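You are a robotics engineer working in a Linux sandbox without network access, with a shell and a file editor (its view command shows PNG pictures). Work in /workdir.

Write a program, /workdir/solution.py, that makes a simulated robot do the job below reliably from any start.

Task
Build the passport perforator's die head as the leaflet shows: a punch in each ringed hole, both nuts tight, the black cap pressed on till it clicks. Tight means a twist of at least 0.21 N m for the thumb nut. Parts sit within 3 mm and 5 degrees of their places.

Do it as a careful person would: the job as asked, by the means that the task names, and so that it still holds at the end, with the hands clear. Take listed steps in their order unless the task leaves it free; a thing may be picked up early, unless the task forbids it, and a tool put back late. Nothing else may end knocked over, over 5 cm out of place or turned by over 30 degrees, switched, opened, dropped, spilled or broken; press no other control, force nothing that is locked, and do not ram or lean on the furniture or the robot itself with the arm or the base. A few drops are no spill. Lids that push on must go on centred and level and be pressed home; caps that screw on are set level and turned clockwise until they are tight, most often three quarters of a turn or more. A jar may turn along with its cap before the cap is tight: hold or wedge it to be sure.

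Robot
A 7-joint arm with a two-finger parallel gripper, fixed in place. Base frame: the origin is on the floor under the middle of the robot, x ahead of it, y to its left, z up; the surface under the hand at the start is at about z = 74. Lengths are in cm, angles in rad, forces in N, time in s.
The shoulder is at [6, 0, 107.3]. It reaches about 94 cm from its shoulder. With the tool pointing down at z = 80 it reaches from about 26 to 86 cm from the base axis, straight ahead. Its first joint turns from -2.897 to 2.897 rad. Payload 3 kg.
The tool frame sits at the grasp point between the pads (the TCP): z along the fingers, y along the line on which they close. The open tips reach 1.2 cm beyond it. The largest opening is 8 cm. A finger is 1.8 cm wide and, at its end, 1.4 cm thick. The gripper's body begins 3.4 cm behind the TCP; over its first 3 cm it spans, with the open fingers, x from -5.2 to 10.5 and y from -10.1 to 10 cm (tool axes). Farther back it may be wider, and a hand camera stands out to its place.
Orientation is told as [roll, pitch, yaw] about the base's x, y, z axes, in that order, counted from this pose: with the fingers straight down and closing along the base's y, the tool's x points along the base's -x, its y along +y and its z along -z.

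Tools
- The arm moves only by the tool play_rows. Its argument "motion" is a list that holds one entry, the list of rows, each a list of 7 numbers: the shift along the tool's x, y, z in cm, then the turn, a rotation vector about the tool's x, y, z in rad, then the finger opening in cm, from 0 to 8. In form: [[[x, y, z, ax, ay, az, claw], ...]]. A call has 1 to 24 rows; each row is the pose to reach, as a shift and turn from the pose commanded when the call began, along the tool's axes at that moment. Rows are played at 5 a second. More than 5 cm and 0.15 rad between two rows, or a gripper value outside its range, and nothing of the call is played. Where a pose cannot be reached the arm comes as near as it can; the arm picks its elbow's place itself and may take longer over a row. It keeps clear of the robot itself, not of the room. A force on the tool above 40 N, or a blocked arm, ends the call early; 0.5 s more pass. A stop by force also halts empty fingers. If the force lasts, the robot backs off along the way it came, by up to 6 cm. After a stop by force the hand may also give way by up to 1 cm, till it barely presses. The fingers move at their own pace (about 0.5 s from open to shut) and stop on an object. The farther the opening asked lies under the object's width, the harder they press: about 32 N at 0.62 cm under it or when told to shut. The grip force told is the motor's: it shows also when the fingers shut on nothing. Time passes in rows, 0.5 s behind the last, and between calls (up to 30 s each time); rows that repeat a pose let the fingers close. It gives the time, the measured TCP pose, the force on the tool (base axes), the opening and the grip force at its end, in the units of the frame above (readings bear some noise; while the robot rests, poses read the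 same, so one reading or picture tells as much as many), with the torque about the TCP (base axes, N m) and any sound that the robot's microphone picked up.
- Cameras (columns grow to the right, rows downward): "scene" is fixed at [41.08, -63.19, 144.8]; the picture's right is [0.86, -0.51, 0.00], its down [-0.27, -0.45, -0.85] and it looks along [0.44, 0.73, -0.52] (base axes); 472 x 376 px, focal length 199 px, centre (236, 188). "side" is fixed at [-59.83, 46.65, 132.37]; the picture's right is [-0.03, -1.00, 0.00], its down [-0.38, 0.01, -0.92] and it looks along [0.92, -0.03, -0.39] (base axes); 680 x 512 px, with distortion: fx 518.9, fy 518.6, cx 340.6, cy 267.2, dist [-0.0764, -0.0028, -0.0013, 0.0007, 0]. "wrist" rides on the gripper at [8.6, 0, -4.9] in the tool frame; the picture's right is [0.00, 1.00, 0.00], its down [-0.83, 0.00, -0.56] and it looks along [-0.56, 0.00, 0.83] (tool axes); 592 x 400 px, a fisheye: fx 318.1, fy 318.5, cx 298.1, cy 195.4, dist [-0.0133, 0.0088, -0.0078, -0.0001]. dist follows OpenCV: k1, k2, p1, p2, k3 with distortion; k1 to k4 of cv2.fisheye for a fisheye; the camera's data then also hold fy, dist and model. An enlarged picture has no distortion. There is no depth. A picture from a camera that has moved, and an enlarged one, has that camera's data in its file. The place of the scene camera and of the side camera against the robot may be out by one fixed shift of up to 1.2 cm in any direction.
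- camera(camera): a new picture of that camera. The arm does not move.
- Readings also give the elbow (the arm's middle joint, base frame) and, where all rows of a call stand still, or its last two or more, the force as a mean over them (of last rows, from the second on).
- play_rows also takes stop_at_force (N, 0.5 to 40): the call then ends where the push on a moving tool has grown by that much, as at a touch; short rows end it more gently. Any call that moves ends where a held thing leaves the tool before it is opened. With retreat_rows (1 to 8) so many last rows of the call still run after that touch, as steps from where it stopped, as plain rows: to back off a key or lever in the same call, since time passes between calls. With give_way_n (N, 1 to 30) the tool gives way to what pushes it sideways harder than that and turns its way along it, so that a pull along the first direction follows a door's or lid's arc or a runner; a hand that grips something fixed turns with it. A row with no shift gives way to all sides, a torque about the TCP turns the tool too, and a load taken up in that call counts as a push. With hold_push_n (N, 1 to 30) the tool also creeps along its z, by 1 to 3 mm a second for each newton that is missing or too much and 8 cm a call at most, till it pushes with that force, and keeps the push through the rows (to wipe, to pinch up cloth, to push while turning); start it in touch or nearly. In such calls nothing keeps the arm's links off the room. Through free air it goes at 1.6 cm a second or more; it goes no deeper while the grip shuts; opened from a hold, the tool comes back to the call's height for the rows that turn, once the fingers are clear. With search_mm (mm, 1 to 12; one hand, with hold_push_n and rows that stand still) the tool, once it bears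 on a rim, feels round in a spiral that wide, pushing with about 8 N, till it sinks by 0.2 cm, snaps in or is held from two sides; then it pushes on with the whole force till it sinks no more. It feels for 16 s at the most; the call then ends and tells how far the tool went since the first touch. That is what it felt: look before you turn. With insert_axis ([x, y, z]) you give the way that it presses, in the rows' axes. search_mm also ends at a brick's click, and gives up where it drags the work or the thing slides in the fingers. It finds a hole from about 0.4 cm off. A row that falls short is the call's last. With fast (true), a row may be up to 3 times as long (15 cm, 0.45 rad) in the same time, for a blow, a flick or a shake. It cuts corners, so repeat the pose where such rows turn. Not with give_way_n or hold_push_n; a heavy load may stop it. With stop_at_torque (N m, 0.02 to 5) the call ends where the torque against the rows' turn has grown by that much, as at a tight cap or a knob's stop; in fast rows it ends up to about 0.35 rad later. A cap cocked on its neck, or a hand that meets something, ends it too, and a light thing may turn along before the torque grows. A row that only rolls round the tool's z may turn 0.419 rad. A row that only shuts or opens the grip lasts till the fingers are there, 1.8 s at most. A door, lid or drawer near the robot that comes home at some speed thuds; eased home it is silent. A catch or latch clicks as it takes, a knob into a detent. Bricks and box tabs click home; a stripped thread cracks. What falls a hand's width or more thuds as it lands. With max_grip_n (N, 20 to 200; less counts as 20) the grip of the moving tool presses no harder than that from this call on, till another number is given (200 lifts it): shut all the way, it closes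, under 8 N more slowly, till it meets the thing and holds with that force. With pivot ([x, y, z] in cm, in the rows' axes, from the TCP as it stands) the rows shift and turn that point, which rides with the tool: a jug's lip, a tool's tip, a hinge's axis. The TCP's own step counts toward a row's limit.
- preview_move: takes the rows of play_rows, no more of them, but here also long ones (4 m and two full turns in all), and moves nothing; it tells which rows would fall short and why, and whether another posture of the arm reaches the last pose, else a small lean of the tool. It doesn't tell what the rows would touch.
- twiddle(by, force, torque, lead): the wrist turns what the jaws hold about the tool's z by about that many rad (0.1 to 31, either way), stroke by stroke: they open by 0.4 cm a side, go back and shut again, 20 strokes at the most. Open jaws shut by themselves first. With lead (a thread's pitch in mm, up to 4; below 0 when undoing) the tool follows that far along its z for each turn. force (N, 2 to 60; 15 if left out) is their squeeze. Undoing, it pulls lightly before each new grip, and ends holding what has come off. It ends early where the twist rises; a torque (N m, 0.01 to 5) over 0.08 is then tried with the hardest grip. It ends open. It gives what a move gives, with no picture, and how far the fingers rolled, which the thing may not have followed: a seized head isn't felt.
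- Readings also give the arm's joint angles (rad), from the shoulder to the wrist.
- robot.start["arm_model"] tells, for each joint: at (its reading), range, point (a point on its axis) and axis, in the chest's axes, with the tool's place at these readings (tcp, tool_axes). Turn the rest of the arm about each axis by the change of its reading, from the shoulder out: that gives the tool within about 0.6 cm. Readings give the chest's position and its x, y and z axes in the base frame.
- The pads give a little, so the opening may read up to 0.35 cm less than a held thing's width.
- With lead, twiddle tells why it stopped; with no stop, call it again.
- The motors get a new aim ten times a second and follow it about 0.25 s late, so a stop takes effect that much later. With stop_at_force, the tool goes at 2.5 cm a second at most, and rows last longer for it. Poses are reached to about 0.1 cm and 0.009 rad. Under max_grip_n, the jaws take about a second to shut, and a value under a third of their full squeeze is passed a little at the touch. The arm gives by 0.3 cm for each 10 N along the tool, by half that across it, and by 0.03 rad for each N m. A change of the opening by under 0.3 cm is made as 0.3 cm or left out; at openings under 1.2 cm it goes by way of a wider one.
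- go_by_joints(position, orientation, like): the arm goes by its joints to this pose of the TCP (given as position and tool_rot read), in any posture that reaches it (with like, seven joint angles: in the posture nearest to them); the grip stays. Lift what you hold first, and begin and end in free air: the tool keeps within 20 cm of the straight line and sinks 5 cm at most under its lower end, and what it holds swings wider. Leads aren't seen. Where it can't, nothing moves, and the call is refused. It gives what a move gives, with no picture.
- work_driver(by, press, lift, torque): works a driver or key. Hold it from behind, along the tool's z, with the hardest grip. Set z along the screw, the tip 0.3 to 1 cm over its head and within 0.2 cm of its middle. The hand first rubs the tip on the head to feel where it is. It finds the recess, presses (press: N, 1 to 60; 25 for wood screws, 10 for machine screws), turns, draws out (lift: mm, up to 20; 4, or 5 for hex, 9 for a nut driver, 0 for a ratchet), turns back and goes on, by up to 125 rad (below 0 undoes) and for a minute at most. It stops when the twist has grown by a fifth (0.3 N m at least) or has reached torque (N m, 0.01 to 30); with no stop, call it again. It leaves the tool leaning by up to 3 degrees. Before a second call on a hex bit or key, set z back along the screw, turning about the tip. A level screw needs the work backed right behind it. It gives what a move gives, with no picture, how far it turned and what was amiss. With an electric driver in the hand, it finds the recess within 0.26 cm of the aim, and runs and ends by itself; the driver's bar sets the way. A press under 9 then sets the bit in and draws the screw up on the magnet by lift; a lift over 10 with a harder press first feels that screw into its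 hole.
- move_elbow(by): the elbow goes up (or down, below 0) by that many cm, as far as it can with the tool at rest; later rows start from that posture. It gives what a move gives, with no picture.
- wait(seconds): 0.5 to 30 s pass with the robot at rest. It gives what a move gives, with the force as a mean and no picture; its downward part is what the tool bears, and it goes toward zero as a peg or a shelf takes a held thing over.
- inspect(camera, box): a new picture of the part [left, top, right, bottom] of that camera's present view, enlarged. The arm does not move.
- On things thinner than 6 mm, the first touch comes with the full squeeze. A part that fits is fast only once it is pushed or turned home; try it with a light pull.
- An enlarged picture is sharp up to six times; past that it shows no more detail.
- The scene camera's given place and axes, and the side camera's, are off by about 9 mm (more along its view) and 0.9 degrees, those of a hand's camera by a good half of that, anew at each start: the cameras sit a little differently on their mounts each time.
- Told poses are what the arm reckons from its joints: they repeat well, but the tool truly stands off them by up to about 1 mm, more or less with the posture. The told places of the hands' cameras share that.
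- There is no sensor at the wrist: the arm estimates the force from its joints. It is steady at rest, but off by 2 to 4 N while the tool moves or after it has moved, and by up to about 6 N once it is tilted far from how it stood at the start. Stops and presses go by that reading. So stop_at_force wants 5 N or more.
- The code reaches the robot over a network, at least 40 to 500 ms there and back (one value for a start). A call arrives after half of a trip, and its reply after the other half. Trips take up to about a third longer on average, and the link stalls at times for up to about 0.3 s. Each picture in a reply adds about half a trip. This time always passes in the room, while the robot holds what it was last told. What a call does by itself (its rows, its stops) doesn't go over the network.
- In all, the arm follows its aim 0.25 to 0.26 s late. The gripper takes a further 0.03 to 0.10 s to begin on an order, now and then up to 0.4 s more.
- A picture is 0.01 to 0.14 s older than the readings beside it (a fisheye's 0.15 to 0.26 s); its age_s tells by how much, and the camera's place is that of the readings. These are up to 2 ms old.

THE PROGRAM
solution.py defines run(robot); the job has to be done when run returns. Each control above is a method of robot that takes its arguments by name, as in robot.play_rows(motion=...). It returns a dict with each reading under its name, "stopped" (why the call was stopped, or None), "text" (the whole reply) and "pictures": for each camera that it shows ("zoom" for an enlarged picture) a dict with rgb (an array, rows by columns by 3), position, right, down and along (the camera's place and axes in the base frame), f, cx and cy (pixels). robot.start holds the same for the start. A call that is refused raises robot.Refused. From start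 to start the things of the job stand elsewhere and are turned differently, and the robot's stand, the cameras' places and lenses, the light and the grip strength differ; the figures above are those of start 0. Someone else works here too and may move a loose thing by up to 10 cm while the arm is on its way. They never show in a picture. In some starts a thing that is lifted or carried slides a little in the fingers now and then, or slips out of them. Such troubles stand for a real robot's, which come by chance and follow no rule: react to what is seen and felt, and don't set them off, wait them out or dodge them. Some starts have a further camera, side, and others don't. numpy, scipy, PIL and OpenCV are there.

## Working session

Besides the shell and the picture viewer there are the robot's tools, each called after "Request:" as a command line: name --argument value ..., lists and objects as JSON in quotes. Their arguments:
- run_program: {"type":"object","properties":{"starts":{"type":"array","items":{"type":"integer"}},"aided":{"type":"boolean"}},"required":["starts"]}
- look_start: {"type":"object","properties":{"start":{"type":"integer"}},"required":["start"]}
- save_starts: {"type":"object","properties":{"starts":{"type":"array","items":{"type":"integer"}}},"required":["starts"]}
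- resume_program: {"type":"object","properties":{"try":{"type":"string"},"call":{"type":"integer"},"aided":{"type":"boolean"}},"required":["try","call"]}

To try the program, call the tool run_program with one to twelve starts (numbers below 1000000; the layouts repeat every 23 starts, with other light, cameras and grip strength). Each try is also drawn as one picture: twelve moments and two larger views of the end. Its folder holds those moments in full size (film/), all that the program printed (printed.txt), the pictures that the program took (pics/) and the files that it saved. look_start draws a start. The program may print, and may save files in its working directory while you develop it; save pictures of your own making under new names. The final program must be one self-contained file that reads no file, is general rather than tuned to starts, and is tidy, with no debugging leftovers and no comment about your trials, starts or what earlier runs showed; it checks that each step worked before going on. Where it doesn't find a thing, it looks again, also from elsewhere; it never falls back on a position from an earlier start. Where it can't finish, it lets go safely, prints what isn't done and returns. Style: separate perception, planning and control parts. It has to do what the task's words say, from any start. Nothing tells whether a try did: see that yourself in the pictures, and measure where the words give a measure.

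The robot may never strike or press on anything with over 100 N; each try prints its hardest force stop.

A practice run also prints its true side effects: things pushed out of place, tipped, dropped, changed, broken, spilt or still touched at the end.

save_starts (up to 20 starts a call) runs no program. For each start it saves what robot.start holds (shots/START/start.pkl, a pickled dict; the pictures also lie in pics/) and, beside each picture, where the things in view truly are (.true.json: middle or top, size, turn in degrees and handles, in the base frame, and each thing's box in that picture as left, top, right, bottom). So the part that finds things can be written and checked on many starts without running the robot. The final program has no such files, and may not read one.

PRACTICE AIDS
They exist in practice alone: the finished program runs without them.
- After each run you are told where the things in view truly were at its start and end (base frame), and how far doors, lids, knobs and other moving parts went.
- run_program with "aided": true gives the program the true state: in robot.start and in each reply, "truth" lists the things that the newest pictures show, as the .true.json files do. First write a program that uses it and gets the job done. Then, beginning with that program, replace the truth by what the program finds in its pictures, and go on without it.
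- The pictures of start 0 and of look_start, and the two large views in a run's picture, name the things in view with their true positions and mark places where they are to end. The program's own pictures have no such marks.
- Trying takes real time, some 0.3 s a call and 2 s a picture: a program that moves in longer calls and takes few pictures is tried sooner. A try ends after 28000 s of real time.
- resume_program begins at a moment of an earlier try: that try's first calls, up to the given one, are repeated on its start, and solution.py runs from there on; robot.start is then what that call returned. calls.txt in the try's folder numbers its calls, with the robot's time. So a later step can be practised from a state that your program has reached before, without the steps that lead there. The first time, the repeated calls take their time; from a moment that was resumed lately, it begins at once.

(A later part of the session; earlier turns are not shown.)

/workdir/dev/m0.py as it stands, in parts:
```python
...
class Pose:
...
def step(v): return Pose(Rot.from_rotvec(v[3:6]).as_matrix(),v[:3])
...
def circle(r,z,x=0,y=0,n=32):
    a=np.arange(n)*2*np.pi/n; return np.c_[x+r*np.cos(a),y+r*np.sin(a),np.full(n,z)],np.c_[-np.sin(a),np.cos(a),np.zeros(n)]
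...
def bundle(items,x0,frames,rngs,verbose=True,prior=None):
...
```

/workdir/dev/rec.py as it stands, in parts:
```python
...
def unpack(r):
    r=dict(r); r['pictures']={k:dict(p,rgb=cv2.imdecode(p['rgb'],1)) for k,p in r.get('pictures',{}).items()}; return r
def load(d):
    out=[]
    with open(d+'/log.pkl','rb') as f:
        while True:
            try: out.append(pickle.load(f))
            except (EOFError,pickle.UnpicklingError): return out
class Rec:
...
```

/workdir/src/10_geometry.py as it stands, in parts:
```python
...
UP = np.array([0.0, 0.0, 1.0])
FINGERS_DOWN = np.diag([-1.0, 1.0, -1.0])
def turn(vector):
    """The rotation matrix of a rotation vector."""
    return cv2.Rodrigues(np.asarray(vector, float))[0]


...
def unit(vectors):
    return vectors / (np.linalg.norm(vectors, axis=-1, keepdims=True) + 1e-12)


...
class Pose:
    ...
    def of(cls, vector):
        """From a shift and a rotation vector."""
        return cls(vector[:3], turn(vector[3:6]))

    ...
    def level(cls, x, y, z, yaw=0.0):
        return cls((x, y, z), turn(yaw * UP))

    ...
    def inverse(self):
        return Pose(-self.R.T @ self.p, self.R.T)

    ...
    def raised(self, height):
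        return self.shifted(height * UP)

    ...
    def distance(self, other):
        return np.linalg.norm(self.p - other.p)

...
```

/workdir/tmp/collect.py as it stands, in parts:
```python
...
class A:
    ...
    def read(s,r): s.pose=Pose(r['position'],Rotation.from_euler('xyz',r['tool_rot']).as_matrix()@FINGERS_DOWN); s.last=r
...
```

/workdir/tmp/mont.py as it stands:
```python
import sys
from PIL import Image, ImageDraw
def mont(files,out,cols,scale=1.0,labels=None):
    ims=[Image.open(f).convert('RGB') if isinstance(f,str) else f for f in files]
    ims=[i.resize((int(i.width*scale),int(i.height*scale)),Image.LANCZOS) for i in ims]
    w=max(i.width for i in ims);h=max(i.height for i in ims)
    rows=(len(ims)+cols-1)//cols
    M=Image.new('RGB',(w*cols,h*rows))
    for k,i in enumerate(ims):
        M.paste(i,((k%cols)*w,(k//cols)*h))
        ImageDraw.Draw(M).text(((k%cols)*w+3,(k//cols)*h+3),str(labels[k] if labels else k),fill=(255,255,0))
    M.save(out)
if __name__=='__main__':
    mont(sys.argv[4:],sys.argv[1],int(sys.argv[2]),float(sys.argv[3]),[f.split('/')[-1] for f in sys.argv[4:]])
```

Request:
run_program --starts '[20,21,22]' --aided true

```text
start 20: the program ran to its end; ended at 81 s after 58 calls; force stops 0; side effects: none; picture: runs/017_start20/film.png
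truly, at the start (base frame, cm): die shoe middle [47.9, 44.0, 78.5], turned 143.0 degrees; die plate middle [23.9, 37.4, 74.3], turned -33.0 degrees; punch holder middle [33.2, 57.1, 75.9], turned -11.0 degrees; backing plate middle [44.7, 31.1, 74.8], turned 140.0 degrees; die punch middle [35.6, 20.4, 75.9], turned 54.0 degrees; die punch middle [80.7, 16.7, 75.9], turned -169.0 degrees; die punch middle [48.4, 18.3, 75.9], turned 118.0 degrees; die punch middle [60.6, 6.9, 75.9], turned 75.0 degrees; die punch middle [62.4, 12.6, 75.9], turned -137.0 degrees; die punch middle [65.4, 33.8, 75.9], turned 174.0 degrees; die punch middle [64.4, 8.3, 75.9], turned -88.0 degrees; die punch middle [73.3, 9.7, 75.9], turned -131.0 degrees; urethane spring middle [39.3, 22.4, 75.2], turned -23.0 degrees; urethane spring middle [53.6, 6.2, 75.2], turned 103.0 degrees; thumb nut middle [53.5, 22.6, 74.7], turned -59.0 degrees; thumb nut middle [92.4, 14.4, 74.7], turned 136.0 degrees
truly, at the end (base frame, cm): die shoe middle [47.9, 44.0, 78.5], turned 143.0 degrees; die plate middle [23.9, 37.4, 74.3], turned -33.0 degrees; punch holder middle [33.2, 57.1, 75.9], turned -11.0 degrees; backing plate middle [44.7, 31.1, 74.8], turned 140.0 degrees; die punch middle [35.6, 20.4, 75.9], turned 54.0 degrees; die punch middle [80.7, 16.7, 75.9], turned -169.0 degrees; die punch middle [48.4, 18.3, 75.9], turned 118.0 degrees; die punch middle [60.6, 6.9, 75.9], turned 75.0 degrees; die punch middle [62.4, 12.6, 75.9], turned -137.0 degrees; die punch middle [65.4, 33.8, 75.9], turned 174.0 degrees; die punch middle [64.4, 8.3, 75.9], turned -88.0 degrees; die punch middle [73.3, 9.7, 75.9], turned -131.0 degrees; urethane spring middle [39.3, 22.4, 75.2], turned -23.0 degrees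; urethane spring middle [53.6, 6.2, 75.2], turned 103.0 degrees; thumb nut middle [53.5, 22.6, 74.7], turned -59.0 degrees; thumb nut middle [92.4, 14.4, 74.7], turned 136.0 degrees

start 21: the program ran to its end; ended at 71 s after 58 calls; force stops 0; side effects: none; picture: runs/017_start21/film.png
truly, at the start (base frame, cm): die shoe middle [41.7, 43.7, 78.5], turned 141.0 degrees; die plate middle [14.5, 43.7, 75.1], turned 143.0 degrees; punch holder middle [24.1, 55.1, 75.9], turned -37.0 degrees; backing plate middle [29.7, 71.5, 74.8], turned -14.0 degrees; die punch middle [39.6, 25.7, 75.9], turned 165.0 degrees; die punch middle [79.3, 24.0, 75.9], turned -100.0 degrees; die punch middle [46.1, 23.4, 75.9], turned 121.0 degrees; die punch middle [59.1, 36.6, 75.9], turned 119.0 degrees; die punch middle [51.3, 13.2, 75.9], turned -81.0 degrees; die punch middle [59.7, 15.6, 75.9], turned -32.0 degrees; die punch middle [83.2, 14.1, 75.9], turned 37.0 degrees; die punch middle [51.1, 28.4, 75.9], turned 3.0 degrees; urethane spring middle [30.6, 26.7, 75.2], turned 121.0 degrees; urethane spring middle [36.8, 19.2, 75.2], turned 153.0 degrees; thumb nut middle [72.1, 30.6, 74.7], turned -20.0 degrees; thumb nut middle [84.7, 21.5, 74.7], turned 129.0 degrees
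truly, at the end (base frame, cm): die shoe middle [41.7, 43.7, 78.5], turned 141.0 degrees; die plate middle [14.5, 43.7, 75.1], turned 143.0 degrees; punch holder middle [24.1, 55.1, 75.9], turned -37.0 degrees; backing plate middle [29.7, 71.5, 74.8], turned -14.0 degrees; die punch middle [39.6, 25.7, 75.9], turned 165.0 degrees; die punch middle [79.3, 24.0, 75.9], turned -100.0 degrees; die punch middle [46.1, 23.4, 75.9], turned 121.0 degrees; die punch middle [59.1, 36.6, 75.9], turned 119.0 degrees; die punch middle [51.3, 13.2, 75.9], turned -81.0 degrees; die punch middle [59.7, 15.6, 75.9], turned -32.0 degrees; die punch middle [83.2, 14.1, 75.9], turned 37.0 degrees; die punch middle [51.1, 28.4, 75.9], turned 3.0 degrees; urethane spring middle [30.6, 26.7, 75.2], turned 121.0 degrees; urethane spring middle [36.8, 19.2, 75.2], turned 153.0 degrees; thumb nut middle [72.1, 30.6, 74.7], turned -20.0 degrees; thumb nut middle [84.7, 21.5, 74.7], turned 129.0 degrees

start 22: the program ran to its end; ended at 92 s after 61 calls; force stops 0; side effects: none; picture: runs/017_start22/film.png
truly, at the start (base frame, cm): die shoe middle [56.9, 36.0, 78.5], turned -46.0 degrees; die plate middle [39.5, 28.9, 75.0], turned -113.0 degrees; punch holder middle [32.9, 52.5, 75.9], turned -62.0 degrees; backing plate middle [43.5, 62.2, 75.8], turned -155.0 degrees; die punch middle [83.7, 24.8, 75.9], turned -149.0 degrees; die punch middle [46.9, 48.7, 75.9], turned -58.0 degrees; die punch middle [74.7, 3.2, 75.9], turned -104.0 degrees; die punch middle [43.0, 19.9, 75.9], turned -14.0 degrees; die punch middle [51.7, 12.9, 75.9], turned -178.0 degrees; die punch middle [62.6, 40.7, 75.9], turned 122.0 degrees; die punch middle [69.2, 4.1,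 75.9], turned -29.0 degrees; urethane spring middle [49.8, 17.0, 75.2], turned 115.0 degrees; urethane spring middle [70.0, 30.8, 75.2], turned -39.0 degrees; thumb nut middle [45.6, 34.4, 75.0], turned -96.0 degrees; thumb nut middle [60.4, 10.6, 74.7], turned 16.0 degrees; strike cap middle [70.7, -1.3, 74.9], turned 82.0 degrees
truly, at the end (base frame, cm): die shoe middle [56.9, 36.0, 78.5], turned -46.0 degrees; die plate middle [39.5, 28.9, 75.0], turned -113.0 degrees; punch holder middle [32.9, 52.5, 75.9], turned -62.0 degrees; backing plate middle [43.5, 62.2, 75.8], turned -155.0 degrees; die punch middle [83.7, 24.8, 75.9], turned -149.0 degrees; die punch middle [46.9, 48.7, 75.9], turned -58.0 degrees; die punch middle [74.7, 3.2, 75.9], turned -104.0 degrees; die punch middle [43.0, 19.9, 75.9], turned -14.0 degrees; die punch middle [51.7, 12.9, 75.9], turned -178.0 degrees; die punch middle [62.6, 40.7, 75.9], turned 122.0 degrees; die punch middle [90.3, 15.1, 75.9], turned 36.0 degrees; die punch middle [69.2, 4.1, 75.9], turned -29.0 degrees; urethane spring middle [49.8, 17.0, 75.2], turned 115.0 degrees; urethane spring middle [70.0, 30.8, 75.2], turned -39.0 degrees; thumb nut middle [45.6, 34.4, 75.0], turned -96.0 degrees; thumb nut middle [60.4, 10.6, 74.7], turned 16.0 degrees
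```

```bash
cd /workdir
cat > dev/data.py <<'EOF'
import sys,glob; sys.path.insert(0,'/workdir/dev'); sys.path.insert(0,'/workdir/tmp')
import rec, numpy as np
from mont import mont
from PIL import Image
def rundir(s): return glob.glob('/workdir/runs/01[567]_start%d'%s)[0]
def shots(d):
    "list of (picture, last reading), truth by name"
    L=rec.load(d); out=[]; last=None; T={}
    for n,kw,r,t in L:
        if 'position' in r: last=r
        for x in r.get('truth',[]): T[(x['name'],round(x['centre'][0]/3),round(x['centre'][1]/3))]=x
        if n in('camera','inspect'): out.append((list(rec.unpack(r)['pictures'].values())[0],last))
    U=[]
    for x in T.values():
        if not any(y['name']==x['name'] and np.linalg.norm(np.subtract(x['centre'],y['centre']))<1 for y in U): U.append(x)
    return rec.unpack(L[0][2]),out,U
EOF
python - <<'EOF'
import sys; sys.path.insert(0,'dev')
from data import *
ims=[];lab=[]
for s in range(23):
    st,S,T=shots(rundir(s)); names=[t['name'] for t in T]
    print(s,len(S),len(T),[(t['name'],t['centre'][:2],t['yaw']) for t in T if t['name'] not in('die shoe','die plate','punch holder','backing plate','die punch','urethane spring','thumb nut')])
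    if len(S)==29: ims.append(Image.fromarray(S[24][0]['rgb'])); lab.append(s)
st,S,T=shots(rundir(1)); mont([Image.fromarray(p['rgb']) for p,r in S[:24]],'tmp/a.png',4,.62)
EOF
```

```text
0 28 16 []
1 28 16 []
2 28 16 []
3 29 20 [('strike cap', [80.2, 16.9], -85.0), ('die plate rest', [25.3, 70.2], -37.0), ('punch block', [67.2, 31.8], -45.0), ('leaflet', [63.5, 63.8], -45.0)]
4 29 20 [('strike cap', [49.4, 16.6], 28.0), ('punch block', [67.2, 31.8], -45.0), ('die plate rest', [29.7, 61.2], -38.0), ('leaflet', [64.3, 64.3], -45.0)]
5 28 20 [('strike cap', [86.1, 11.3], 69.0), ('punch block', [77.8, 21.2], -45.0), ('die plate rest', [37.1, 54.1], -45.0), ('leaflet', [74.9, 53.7], -45.0)]
6 28 16 []
7 28 17 [('strike cap', [62.0, 14.1], -113.0)]
8 28 16 []
9 28 16 []
10 28 17 [('strike cap', [68.6, 35.5], 64.0)]
11 28 17 [('strike cap', [77.7, 48.9], 113.0)]
12 28 16 []
13 28 16 []
14 28 16 []
15 28 16 []
16 28 17 [('strike cap', [48.4, 52.4], 8.0)]
17 28 16 []
18 28 16 []
19 29 20 [('strike cap', [83.0, 33.2], -129.0), ('die plate rest', [30.8, 67.7], -41.0), ('leaflet', [68.7, 59.7], -43.0), ('punch block', [70.7, 28.3], -45.0)]
20 28 16 []
21 28 16 []
22 29 20 [('strike cap', [70.7, -1.3], 82.0), ('die plate rest', [32.9, 52.5], -62.0), ('leaflet', [71.3, 50.1], -45.0), ('punch block', [74.2, 17.7], -45.0)]
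```

View /workdir/tmp/a.png

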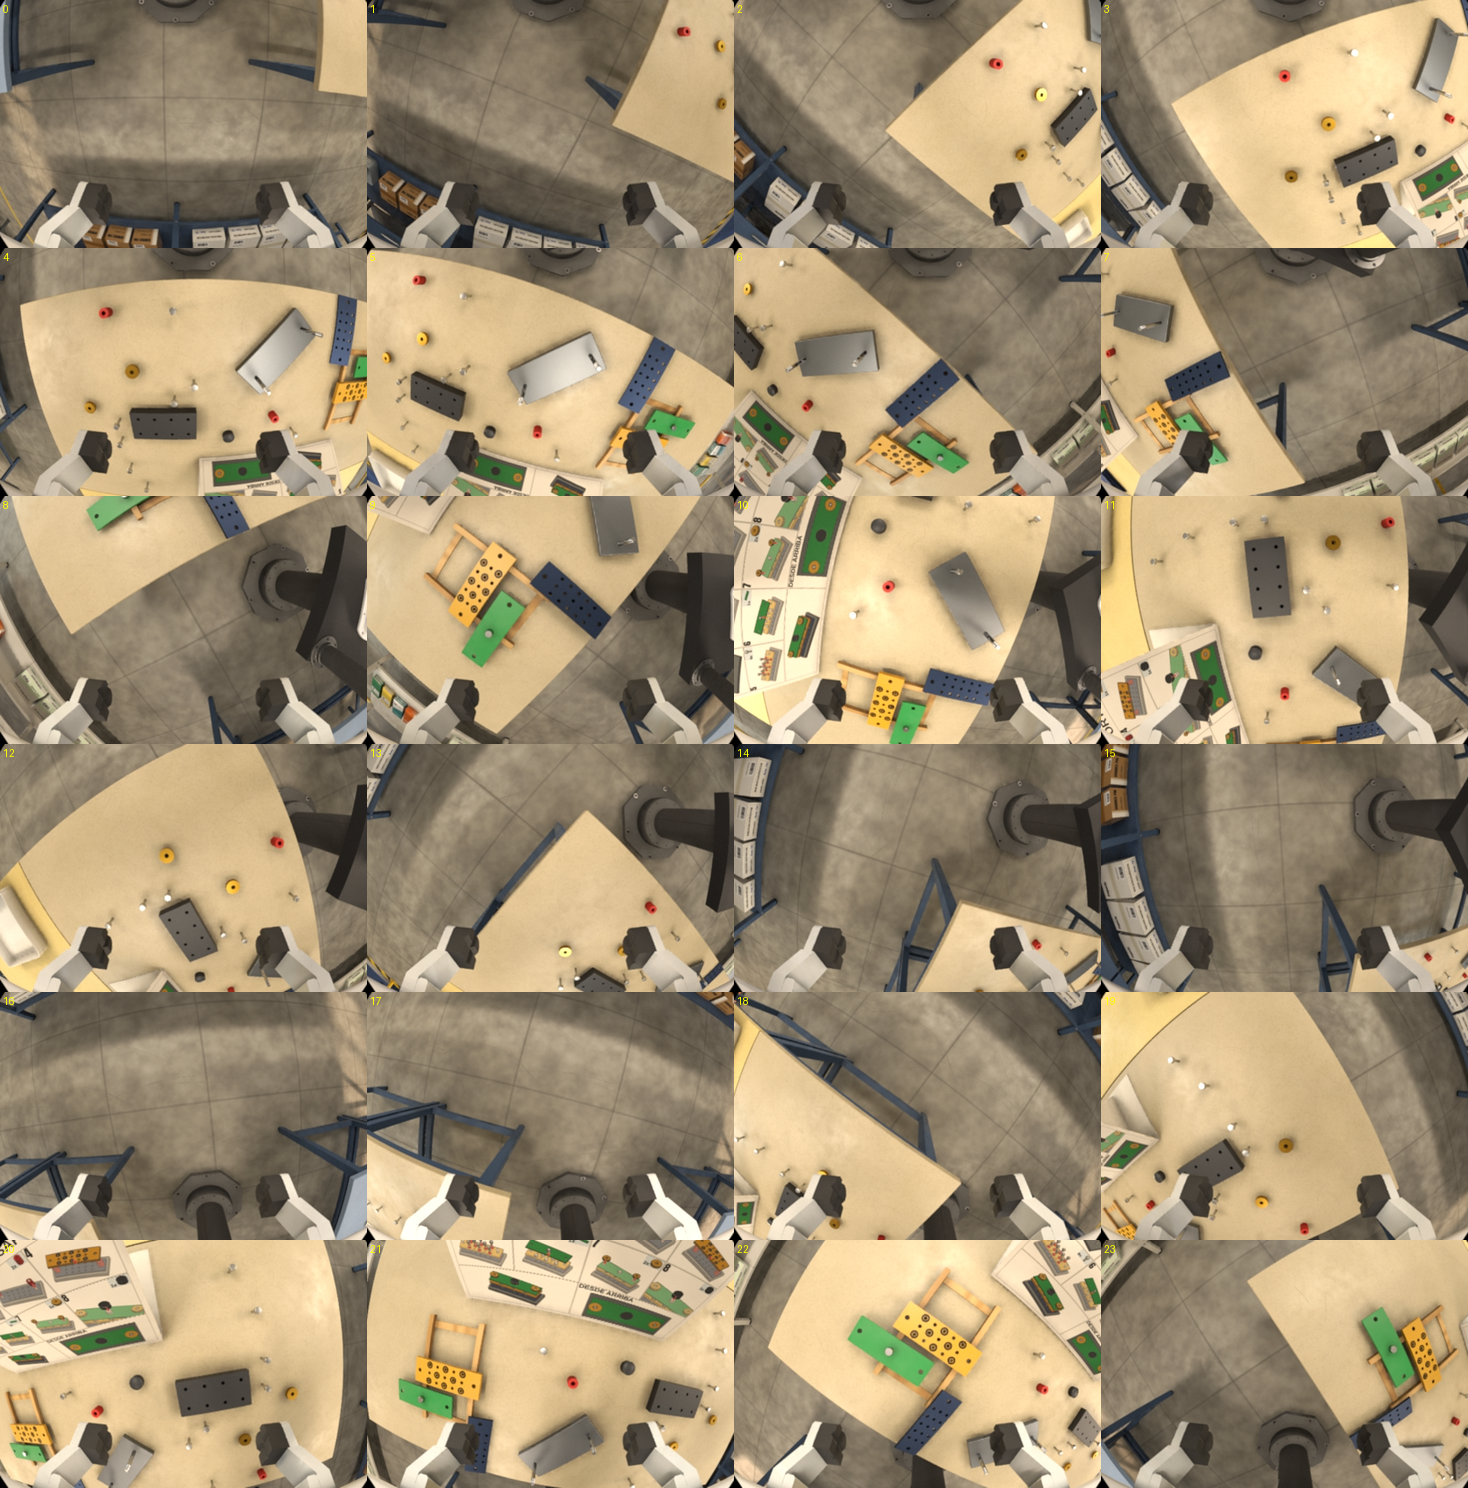

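```bash
cd /workdir && cat > src/30_views.py <<'EOF'
# =====================================================================================
# Perception
# =====================================================================================


class Mount:
    """Where the wrist camera sits on the tool; calibrate() corrects it."""

    def __init__(self, tool, picture):
        axes = np.array([picture["right"], picture["down"], picture["along"]]).T
        self.nominal = tool.inverse() @ Pose(picture["position"], Rotation.from_matrix(axes).as_matrix())
        self.pose = self.nominal
        self.lens = Lens(picture)


class Lens:
    """Maps between a picture's pixels and directions in the camera's frame."""

    def __init__(self, picture):
        self.focal = np.array([picture["f"], picture.get("fy", picture["f"])])
        self.centre = np.array([picture["cx"], picture["cy"]])
        self.size = np.array(picture["rgb"].shape[1::-1])
        self.fisheye = np.array(picture["dist"]) if picture.get("model") == "fisheye" else None

    def pixels(self, points):
        side, depth = points[..., :2], points[..., 2:]
        if self.fisheye is None:
            return side / np.maximum(depth, 1e-3) * self.focal + self.centre
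        radius = np.hypot(side[..., :1], side[..., 1:]) + 1e-9
        angle = np.minimum(np.arctan2(radius, depth), 1.4)
        bent = angle * np.polyval([*self.fisheye[::-1], 1], angle * angle)
        return side * (bent / radius) * self.focal + self.centre

    def rays(self, pixels):
        flat = (pixels - self.centre) / self.focal
        if self.fisheye is not None:
            flat = cv2.fisheye.undistortPoints(flat[None], np.eye(3), self.fisheye)[0]
        return unit(np.c_[flat, np.ones(len(flat))])

    def covers(self, pixels, border=3):
        return ((pixels >= border) & (pixels < self.size - 1 - border)).all(-1)


class View:
    """A picture of the wrist camera with the hand's pose and opening."""

    def __init__(self, picture, tool, gap, mount):
        self.rgb = np.ascontiguousarray(picture["rgb"])
        self.lens = Lens(picture)
        self.tool, self.gap, self.mount = tool, gap, mount

    @property
    def camera(self):
        return self.tool @ self.mount.pose

    def pixels(self, points):
        return self.lens.pixels(self.camera.inverse()(points))

    def clear_of_hand(self):
        """A mask of the pixels that the fingers don't cover."""
        mask = np.ones(self.rgb.shape[:2], np.uint8)
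        for box in finger_boxes(self.gap):
            outline = self.lens.pixels(self.mount.pose.inverse()(box.grown(0.25).surface(0.5)))
            cv2.fillConvexPoly(mask, cv2.convexHull(outline.astype(np.int32)), 0)
        return mask


def match_features(views):
    """Rays to the same spots in pairs of views: the two views' numbers and the two rays."""
    sift, matcher = cv2.SIFT_create(500, contrastThreshold=0.02), cv2.BFMatcher()
    found = []
    for view in views:
        keys, looks = sift.detectAndCompute(view.rgb, view.clear_of_hand())
        found.append((view.lens.rays(np.array([key.pt for key in keys]) - 0.25), looks) if len(keys) > 8 else None)
    matches = []
    for i, j in itertools.combinations(range(len(views)), 2):
        if found[i] and found[j] and 5 < views[i].camera.distance(views[j].camera) < 36:
            pairs = matcher.knnMatch(found[i][1], found[j][1], k=2)
            matches += [(i, j, *found[i][0][best.queryIdx], *found[j][0][best.trainIdx])
                        for best, second in pairs if best.distance < 0.7 * second.distance]
    matches = np.array(matches).reshape(-1, 8)
    return matches[:, 0].astype(int), matches[:, 1].astype(int), matches[:, 2:5], matches[:, 5:]


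def calibrate(mount, views):
    """Sets the mount so that matched rays meet; returns the spots where they do."""
    first, second, first_rays, second_rays = match_features(views)

    def triangulate(change):
        cameras = [view.tool @ mount.nominal @ Pose.of(change) for view in views]
        places, axes = np.array([c.p for c in cameras]), np.array([c.R for c in cameras])
        a = np.einsum("nij,nj->ni", axes[first], first_rays)
        b = np.einsum("nij,nj->ni", axes[second], second_rays)
        base, normal = places[second] - places[first], np.cross(a, b)
        spread = np.hypot(*(np.linalg.norm(np.cross(base, ray), axis=1) for ray in (a, b)))
        depth = (np.cross(base, b) * normal).sum(1) / (normal * normal).sum(1)
        miss = (base * normal).sum(1) / spread * mount.lens.focal[0]
        return miss, depth, places[first] + a * depth[:, None]

    change = np.zeros(6)
    doubt = np.array([1, 1, 1, 0.02, 0.02, 0.02])
    for scale in (4.0, 1.2, 0.4):
        miss, depth, _ = triangulate(change)
        use = (abs(miss) < 4 * scale) & (depth > 5)
        change = least_squares(lambda c: np.r_[triangulate(c)[0][use], 0.3 * c / doubt], change,
                               loss="cauchy", f_scale=scale, x_scale=doubt).x
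    mount.pose = mount.nominal @ Pose.of(change)
    miss, depth, spots = triangulate(change)
    return spots[(abs(miss) < 0.8) & (depth > 5)]


EOF
cat > src/20_parts.py <<'EOF'
class Box:
    """A solid with faces along the axes."""

    def __init__(self, xs, ys, zs):
        self.low, self.high = np.sort([xs, ys, zs], axis=1).T.astype(float)

    def grown(self, margin):
        return Box(*np.c_[self.low - margin, self.high + margin])

    def corners(self):
        return np.array(list(itertools.product(*zip(self.low, self.high))))

    def surface(self, spacing):
        ticks = [np.linspace(a, b, int((b - a) / spacing) + 2) for a, b in zip(self.low, self.high)]
        grid = np.stack(np.meshgrid(*ticks), -1).reshape(-1, 3)
        return grid[((grid == self.low) | (grid == self.high)).any(1)]


def finger_boxes(gap):
    steps = [(0.9, 0.0, 1.45, -0.6, 1.2), (1.0, 0.3, 2.0, -1.4, -0.6), (1.1, 0.3, 2.8, -3.4, -1.4)]
    return [Box((-half, half), (side * (gap / 2 + inner), side * (gap / 2 + outer)), (top, bottom))
            for side in (-1, 1) for half, inner, outer, top, bottom in steps]


EOF
cat > dev/lib.py <<'EOF'
"dev: the program's modules plus helpers"
import sys,glob,time,pickle; sys.path.insert(0,'/workdir/dev')
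from data import *
for _f in sorted(glob.glob('/workdir/src/[1-9]*.py')): exec(compile(open(_f).read(),_f,'exec'))
np.set_printoptions(precision=3,suppress=True,linewidth=200)
def toolpose(r): return Pose(r['position'],Rotation.from_euler('xyz',r['tool_rot']).as_matrix()@FINGERS_DOWN)
def survey(s,cal=True):
    st,S,T=shots(rundir(s)); m=Mount(toolpose(st),st['pictures']['wrist']); V=[View(p,toolpose(r),r['finger_gap'],m) for p,r in S]; spots=None
    if cal:
        f='/workdir/tmp/cal%d.pkl'%s
        try: p,R,spots=pickle.load(open(f,'rb')); m.pose=Pose(p,R)
        except FileNotFoundError: spots=calibrate(m,V[:24]); pickle.dump((m.pose.p,m.pose.R,spots),open(f,'wb'))
    return st,V,T,m,spots
EOF
cat > tmp/t1.py <<'EOF'
import sys; sys.path.insert(0,'/workdir/dev')
from lib import *
import m0,x1
for s in range(23):
    t=time.time(); st,V,T,m,spots=survey(s); t=time.time()-t
    near=spots[(abs(spots[:,2]-74)<.4)]
    # edge bundle on the shoe zooms as a reference
    sh=[x for x in T if x['name']=='die shoe'][0]; G=m0.Pose(turn(np.radians(sh['yaw'])*UP),sh['centre'][:2]+[74])
    W=[m0.View(dict(rgb=v.rgb,f=v.lens.focal[0],cx=v.lens.centre[0],cy=v.lens.centre[1],right=[1,0,0],down=[0,1,0],along=[0,0,1],position=[0,0,0],p=v.tool.p,R=v.tool.R)) for v in V[-4:]]
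    M=m0.Pose(m.pose.R,m.pose.p)
    x=m0.bundle([(v,x1.shoe,lambda x:G@m0.step(x[:6])) for v in W],np.zeros(12),lambda x,v:m0.Pose(v.pic['R'],v.pic['p'])@M@m0.step(x[6:]),(.25,.15,.1,.05,.03),verbose=False,prior=np.array([9,9,9,1e-5,1e-5,9]+[9]*6))
    print(s,round(t,1),len(spots),m.pose.p,'shoe',x[:3].round(2),'mount diff',x[6:9].round(2),x[9:].round(4))
print(x1.M0.p,m.nominal.p)
EOF
python tmp/t1.py
```

```text
0 1.1 871 [ 7.9161 -0.1252 -4.8372] shoe [ 0.05  0.02 -0.09] mount diff [-0.03 -0.   -0.06] [ 0.0027 -0.0016  0.0016]
1 1.1 897 [ 8.764   0.2208 -5.4381] shoe [-0.05 -0.05 -0.37] mount diff [ 0.59 -0.35  0.56] [-0.0053 -0.0273  0.0461]
2 1.1 781 [ 8.5719  0.1    -5.0038] shoe [-0.01  0.04 -0.02] mount diff [ 0.21  0.04 -0.01] [ 0.0008 -0.0103  0.0109]
3 1.1 627 [ 9.0885 -0.1062 -6.0008] shoe [-0.   -0.05 -0.05] mount diff [ 0.2  -0.1   0.38] [ 0.0006 -0.0083  0.0092]
4 1.2 575 [ 9.2778 -0.2603 -5.2434] shoe [-0.01  0.01  0.01] mount diff [ 0.02  0.21 -0.55] [ 0.0023 -0.001  -0.0007]
5 1.2 812 [ 8.9421 -0.2478 -5.6545] shoe [-0.06  0.01  0.13] mount diff [ 0.04 -0.01  0.12] [-0.0004 -0.0012 -0.0022]
6 1.1 664 [ 8.0904  0.1974 -4.1521] shoe [-0.05  0.13 -0.17] mount diff [ 0.15 -0.11  0.19] [ 0.0014 -0.0107  0.0127]
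7 1.1 630 [ 8.7428 -0.2086 -5.2055] shoe [-0.02  0.02 -0.06] mount diff [-0.03 -0.1   0.18] [ 0.0008  0.0003 -0.0022]
8 1.1 726 [ 8.5486  0.379  -4.5774] shoe [-0.02 -0.09 -0.02] mount diff [-0.01  0.09 -0.17] [ 0.0037 -0.0009  0.0005]
9 1.2 663 [ 8.571   0.5646 -5.0342] shoe [ 0.17  0.02 -0.05] mount diff [-0.08  0.01  0.06] [ 0.004  -0.0005 -0.0022]
10 1.2 835 [ 8.6256  0.4768 -4.8924] shoe [ 0.09 -0.   -0.1 ] mount diff [-0.26 -0.16  0.14] [ 0.0003  0.0048 -0.0195]
11 1.1 666 [ 8.7031  0.1278 -5.7522] shoe [-0.01 -0.03  0.03] mount diff [ 0.01  0.18 -0.32] [0.0044 0.0019 0.0006]
12 1.2 711 [ 8.4733  0.4625 -5.1679] shoe [-0.09  0.01 -0.37] mount diff [-0.24 -0.16  0.56] [ 0.0031  0.007  -0.0091]
13 1.2 726 [ 8.5016 -0.1141 -4.7319] shoe [ 0.   -0.05 -0.11] mount diff [ 0.02 -0.1   0.25] [ 0.0019 -0.0045  0.0075]
14 1.2 656 [ 7.9405 -0.1381 -4.5711] shoe [-0.05  0.05 -0.02] mount diff [ 0.01  0.14 -0.1 ] [ 0.0046 -0.0019  0.0016]
15 1.2 616 [ 9.2966  0.2491 -4.6573] shoe [ 0.02  0.07 -0.07] mount diff [ 0.07  0.16 -0.28] [ 0.004  -0.0044  0.0008]
16 1.1 607 [ 9.341   0.4729 -5.04  ] shoe [-0.01  0.02  0.01] mount diff [-0.02  0.05 -0.18] [ 0.002  -0.0013  0.0016]
17 1.1 685 [ 7.9849 -0.0083 -4.3401] shoe [-0.02  0.06  0.05] mount diff [-0.59 -0.06 -0.17] [-0.0061  0.0254 -0.0455]
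18 1.3 725 [ 8.4263  0.3563 -5.2474] shoe [-0.06  0.04 -0.03] mount diff [-0.19 -0.02  0.03] [ 0.0021  0.0041 -0.0054]
19 1.2 568 [ 8.4452  0.0311 -5.0205] shoe [0.   0.08 0.15] mount diff [-0.04  0.04 -0.19] [-0.0005  0.0001 -0.004 ]
20 1.2 685 [ 8.7414 -0.056  -4.636 ] shoe [-0.03 -0.06 -0.06] mount diff [ 0.06  0.06 -0.13] [ 0.003  -0.0039  0.0024]
21 1.2 725 [ 7.95    0.6142 -4.1957] shoe [ 0.04  0.06 -0.03] mount diff [ 0.07  0.08 -0.25] [ 0.004  -0.0032  0.0019]
22 1.2 725 [ 8.5304 -0.5618 -4.6292] shoe [ 0.02  0.11 -0.04] mount diff [ 0.02 -0.02 -0.26] [-0.003   0.0011  0.0001]
[ 7.9722 -0.154  -4.9033] [ 8.6044 -0.0427 -4.8144]
```

```bash
cd /workdir && cat > tmp/t2.py <<'EOF'
import sys; sys.path.insert(0,'/workdir/dev')
from lib import *
def ortho(V,F,xs,ys,res=.05,mode='median'):
    x,y=np.meshgrid(np.arange(*xs,res),np.arange(*ys,res)[::-1]); P=F(np.stack([x,y,0*x],-1)); L=[]
    for v in V:
        u=v.pixels(P).astype('f4'); ok=cv2.remap(v.clear_of_hand(),u[...,0],u[...,1],0)>0; ok&=abs(unit(v.camera.p-P)@F.R[:,2])>.7
        if ok.mean()>.2: im=cv2.remap(v.rgb,u[...,0],u[...,1],cv2.INTER_CUBIC).astype('f4'); im[~ok]=np.nan; L.append(im)
    return np.nan_to_num(np.nanmean(L,0)).astype('u1')
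def grid(im,xs,ys,res,step=2):
    im=im.copy()
    for x in np.arange(np.ceil(xs[0]/step)*step,xs[1],step):
        for y in np.arange(np.ceil(ys[0]/step)*step,ys[1],step): cv2.circle(im,(int(round((x-xs[0])/res)),int(round((ys[1]-y)/res))-1),2 if x*y else 3,(255,0,255),-1)
    return Image.fromarray(im)
if __name__=='__main__':
    ims=[]
    for s in(3,4,19):
        st,V,T,m,spots=survey(s); D={t['name']:t for t in T}
        t=D['die plate rest']; ims.append(grid(ortho(V[:25],Pose.level(*t['centre'][:2],75.4,np.radians(t['yaw'])),(-11,11),(-15,15)),(-11,11),(-15,15),.05))
        t=D['leaflet']; F=Pose.level(*t['centre'][:2],74,np.radians(t['yaw'])); Q=F.inverse()(spots); k=(abs(Q[:,0])<22)&(Q[:,2]>1)&(abs(Q[:,1])<12)
        from scipy.stats import theilslopes
        a,b=theilslopes(Q[k,1],Q[k,2],method='joint')[:2]; print(s,k.sum(),'y=%.3f z + %.2f'%(a,b),np.median(abs(Q[k,1]-a*Q[k,2]-b)),Q[k].min(0),Q[k].max(0),t['size'])
    ims.append(grid(ortho(V[:24],F@Pose((0,b,0),turn([np.pi/2-np.arctan(a),0,0])),(-23,23),(-3,35),.065),(-23,23),(-3,35),.065))
    ims.append(grid(ortho(V[:24],F.raised(.2),(-26,26),(-15,15),.07),(-26,26),(-15,15),.07))
    t=D['punch block']; ims.append(grid(ortho(V[:24],Pose.level(*t['centre'][:2],76.4,np.radians(t['yaw'])),(-9,9),(-6,6),.03),(-9,9),(-6,6),.03))
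    mont(ims[:3],'tmp/a.png',3); mont(ims[3:],'tmp/b.png',2)
EOF
python tmp/t2.py 2>&1 | grep -v -i warn
```

```text
  return np.nan_to_num(np.nanmean(L,0)).astype('u1')
3 163 y=0.581 z + -10.20 0.09201769827589068 [-19.104  -9.297   1.624] [19.045  1.67  20.48 ] [42.0, 19.3, 26.5]
4 184 y=0.573 z + -9.47 0.057799999478093333 [-18.283  -9.05    1.014] [19.936  1.417 18.914] [42.0, 19.3, 26.5]
19 216 y=0.574 z + -9.86 0.11320329996623713 [-19.307 -10.848   1.077] [21.808 -0.1   17.084] [42.0, 19.3, 26.5]
```

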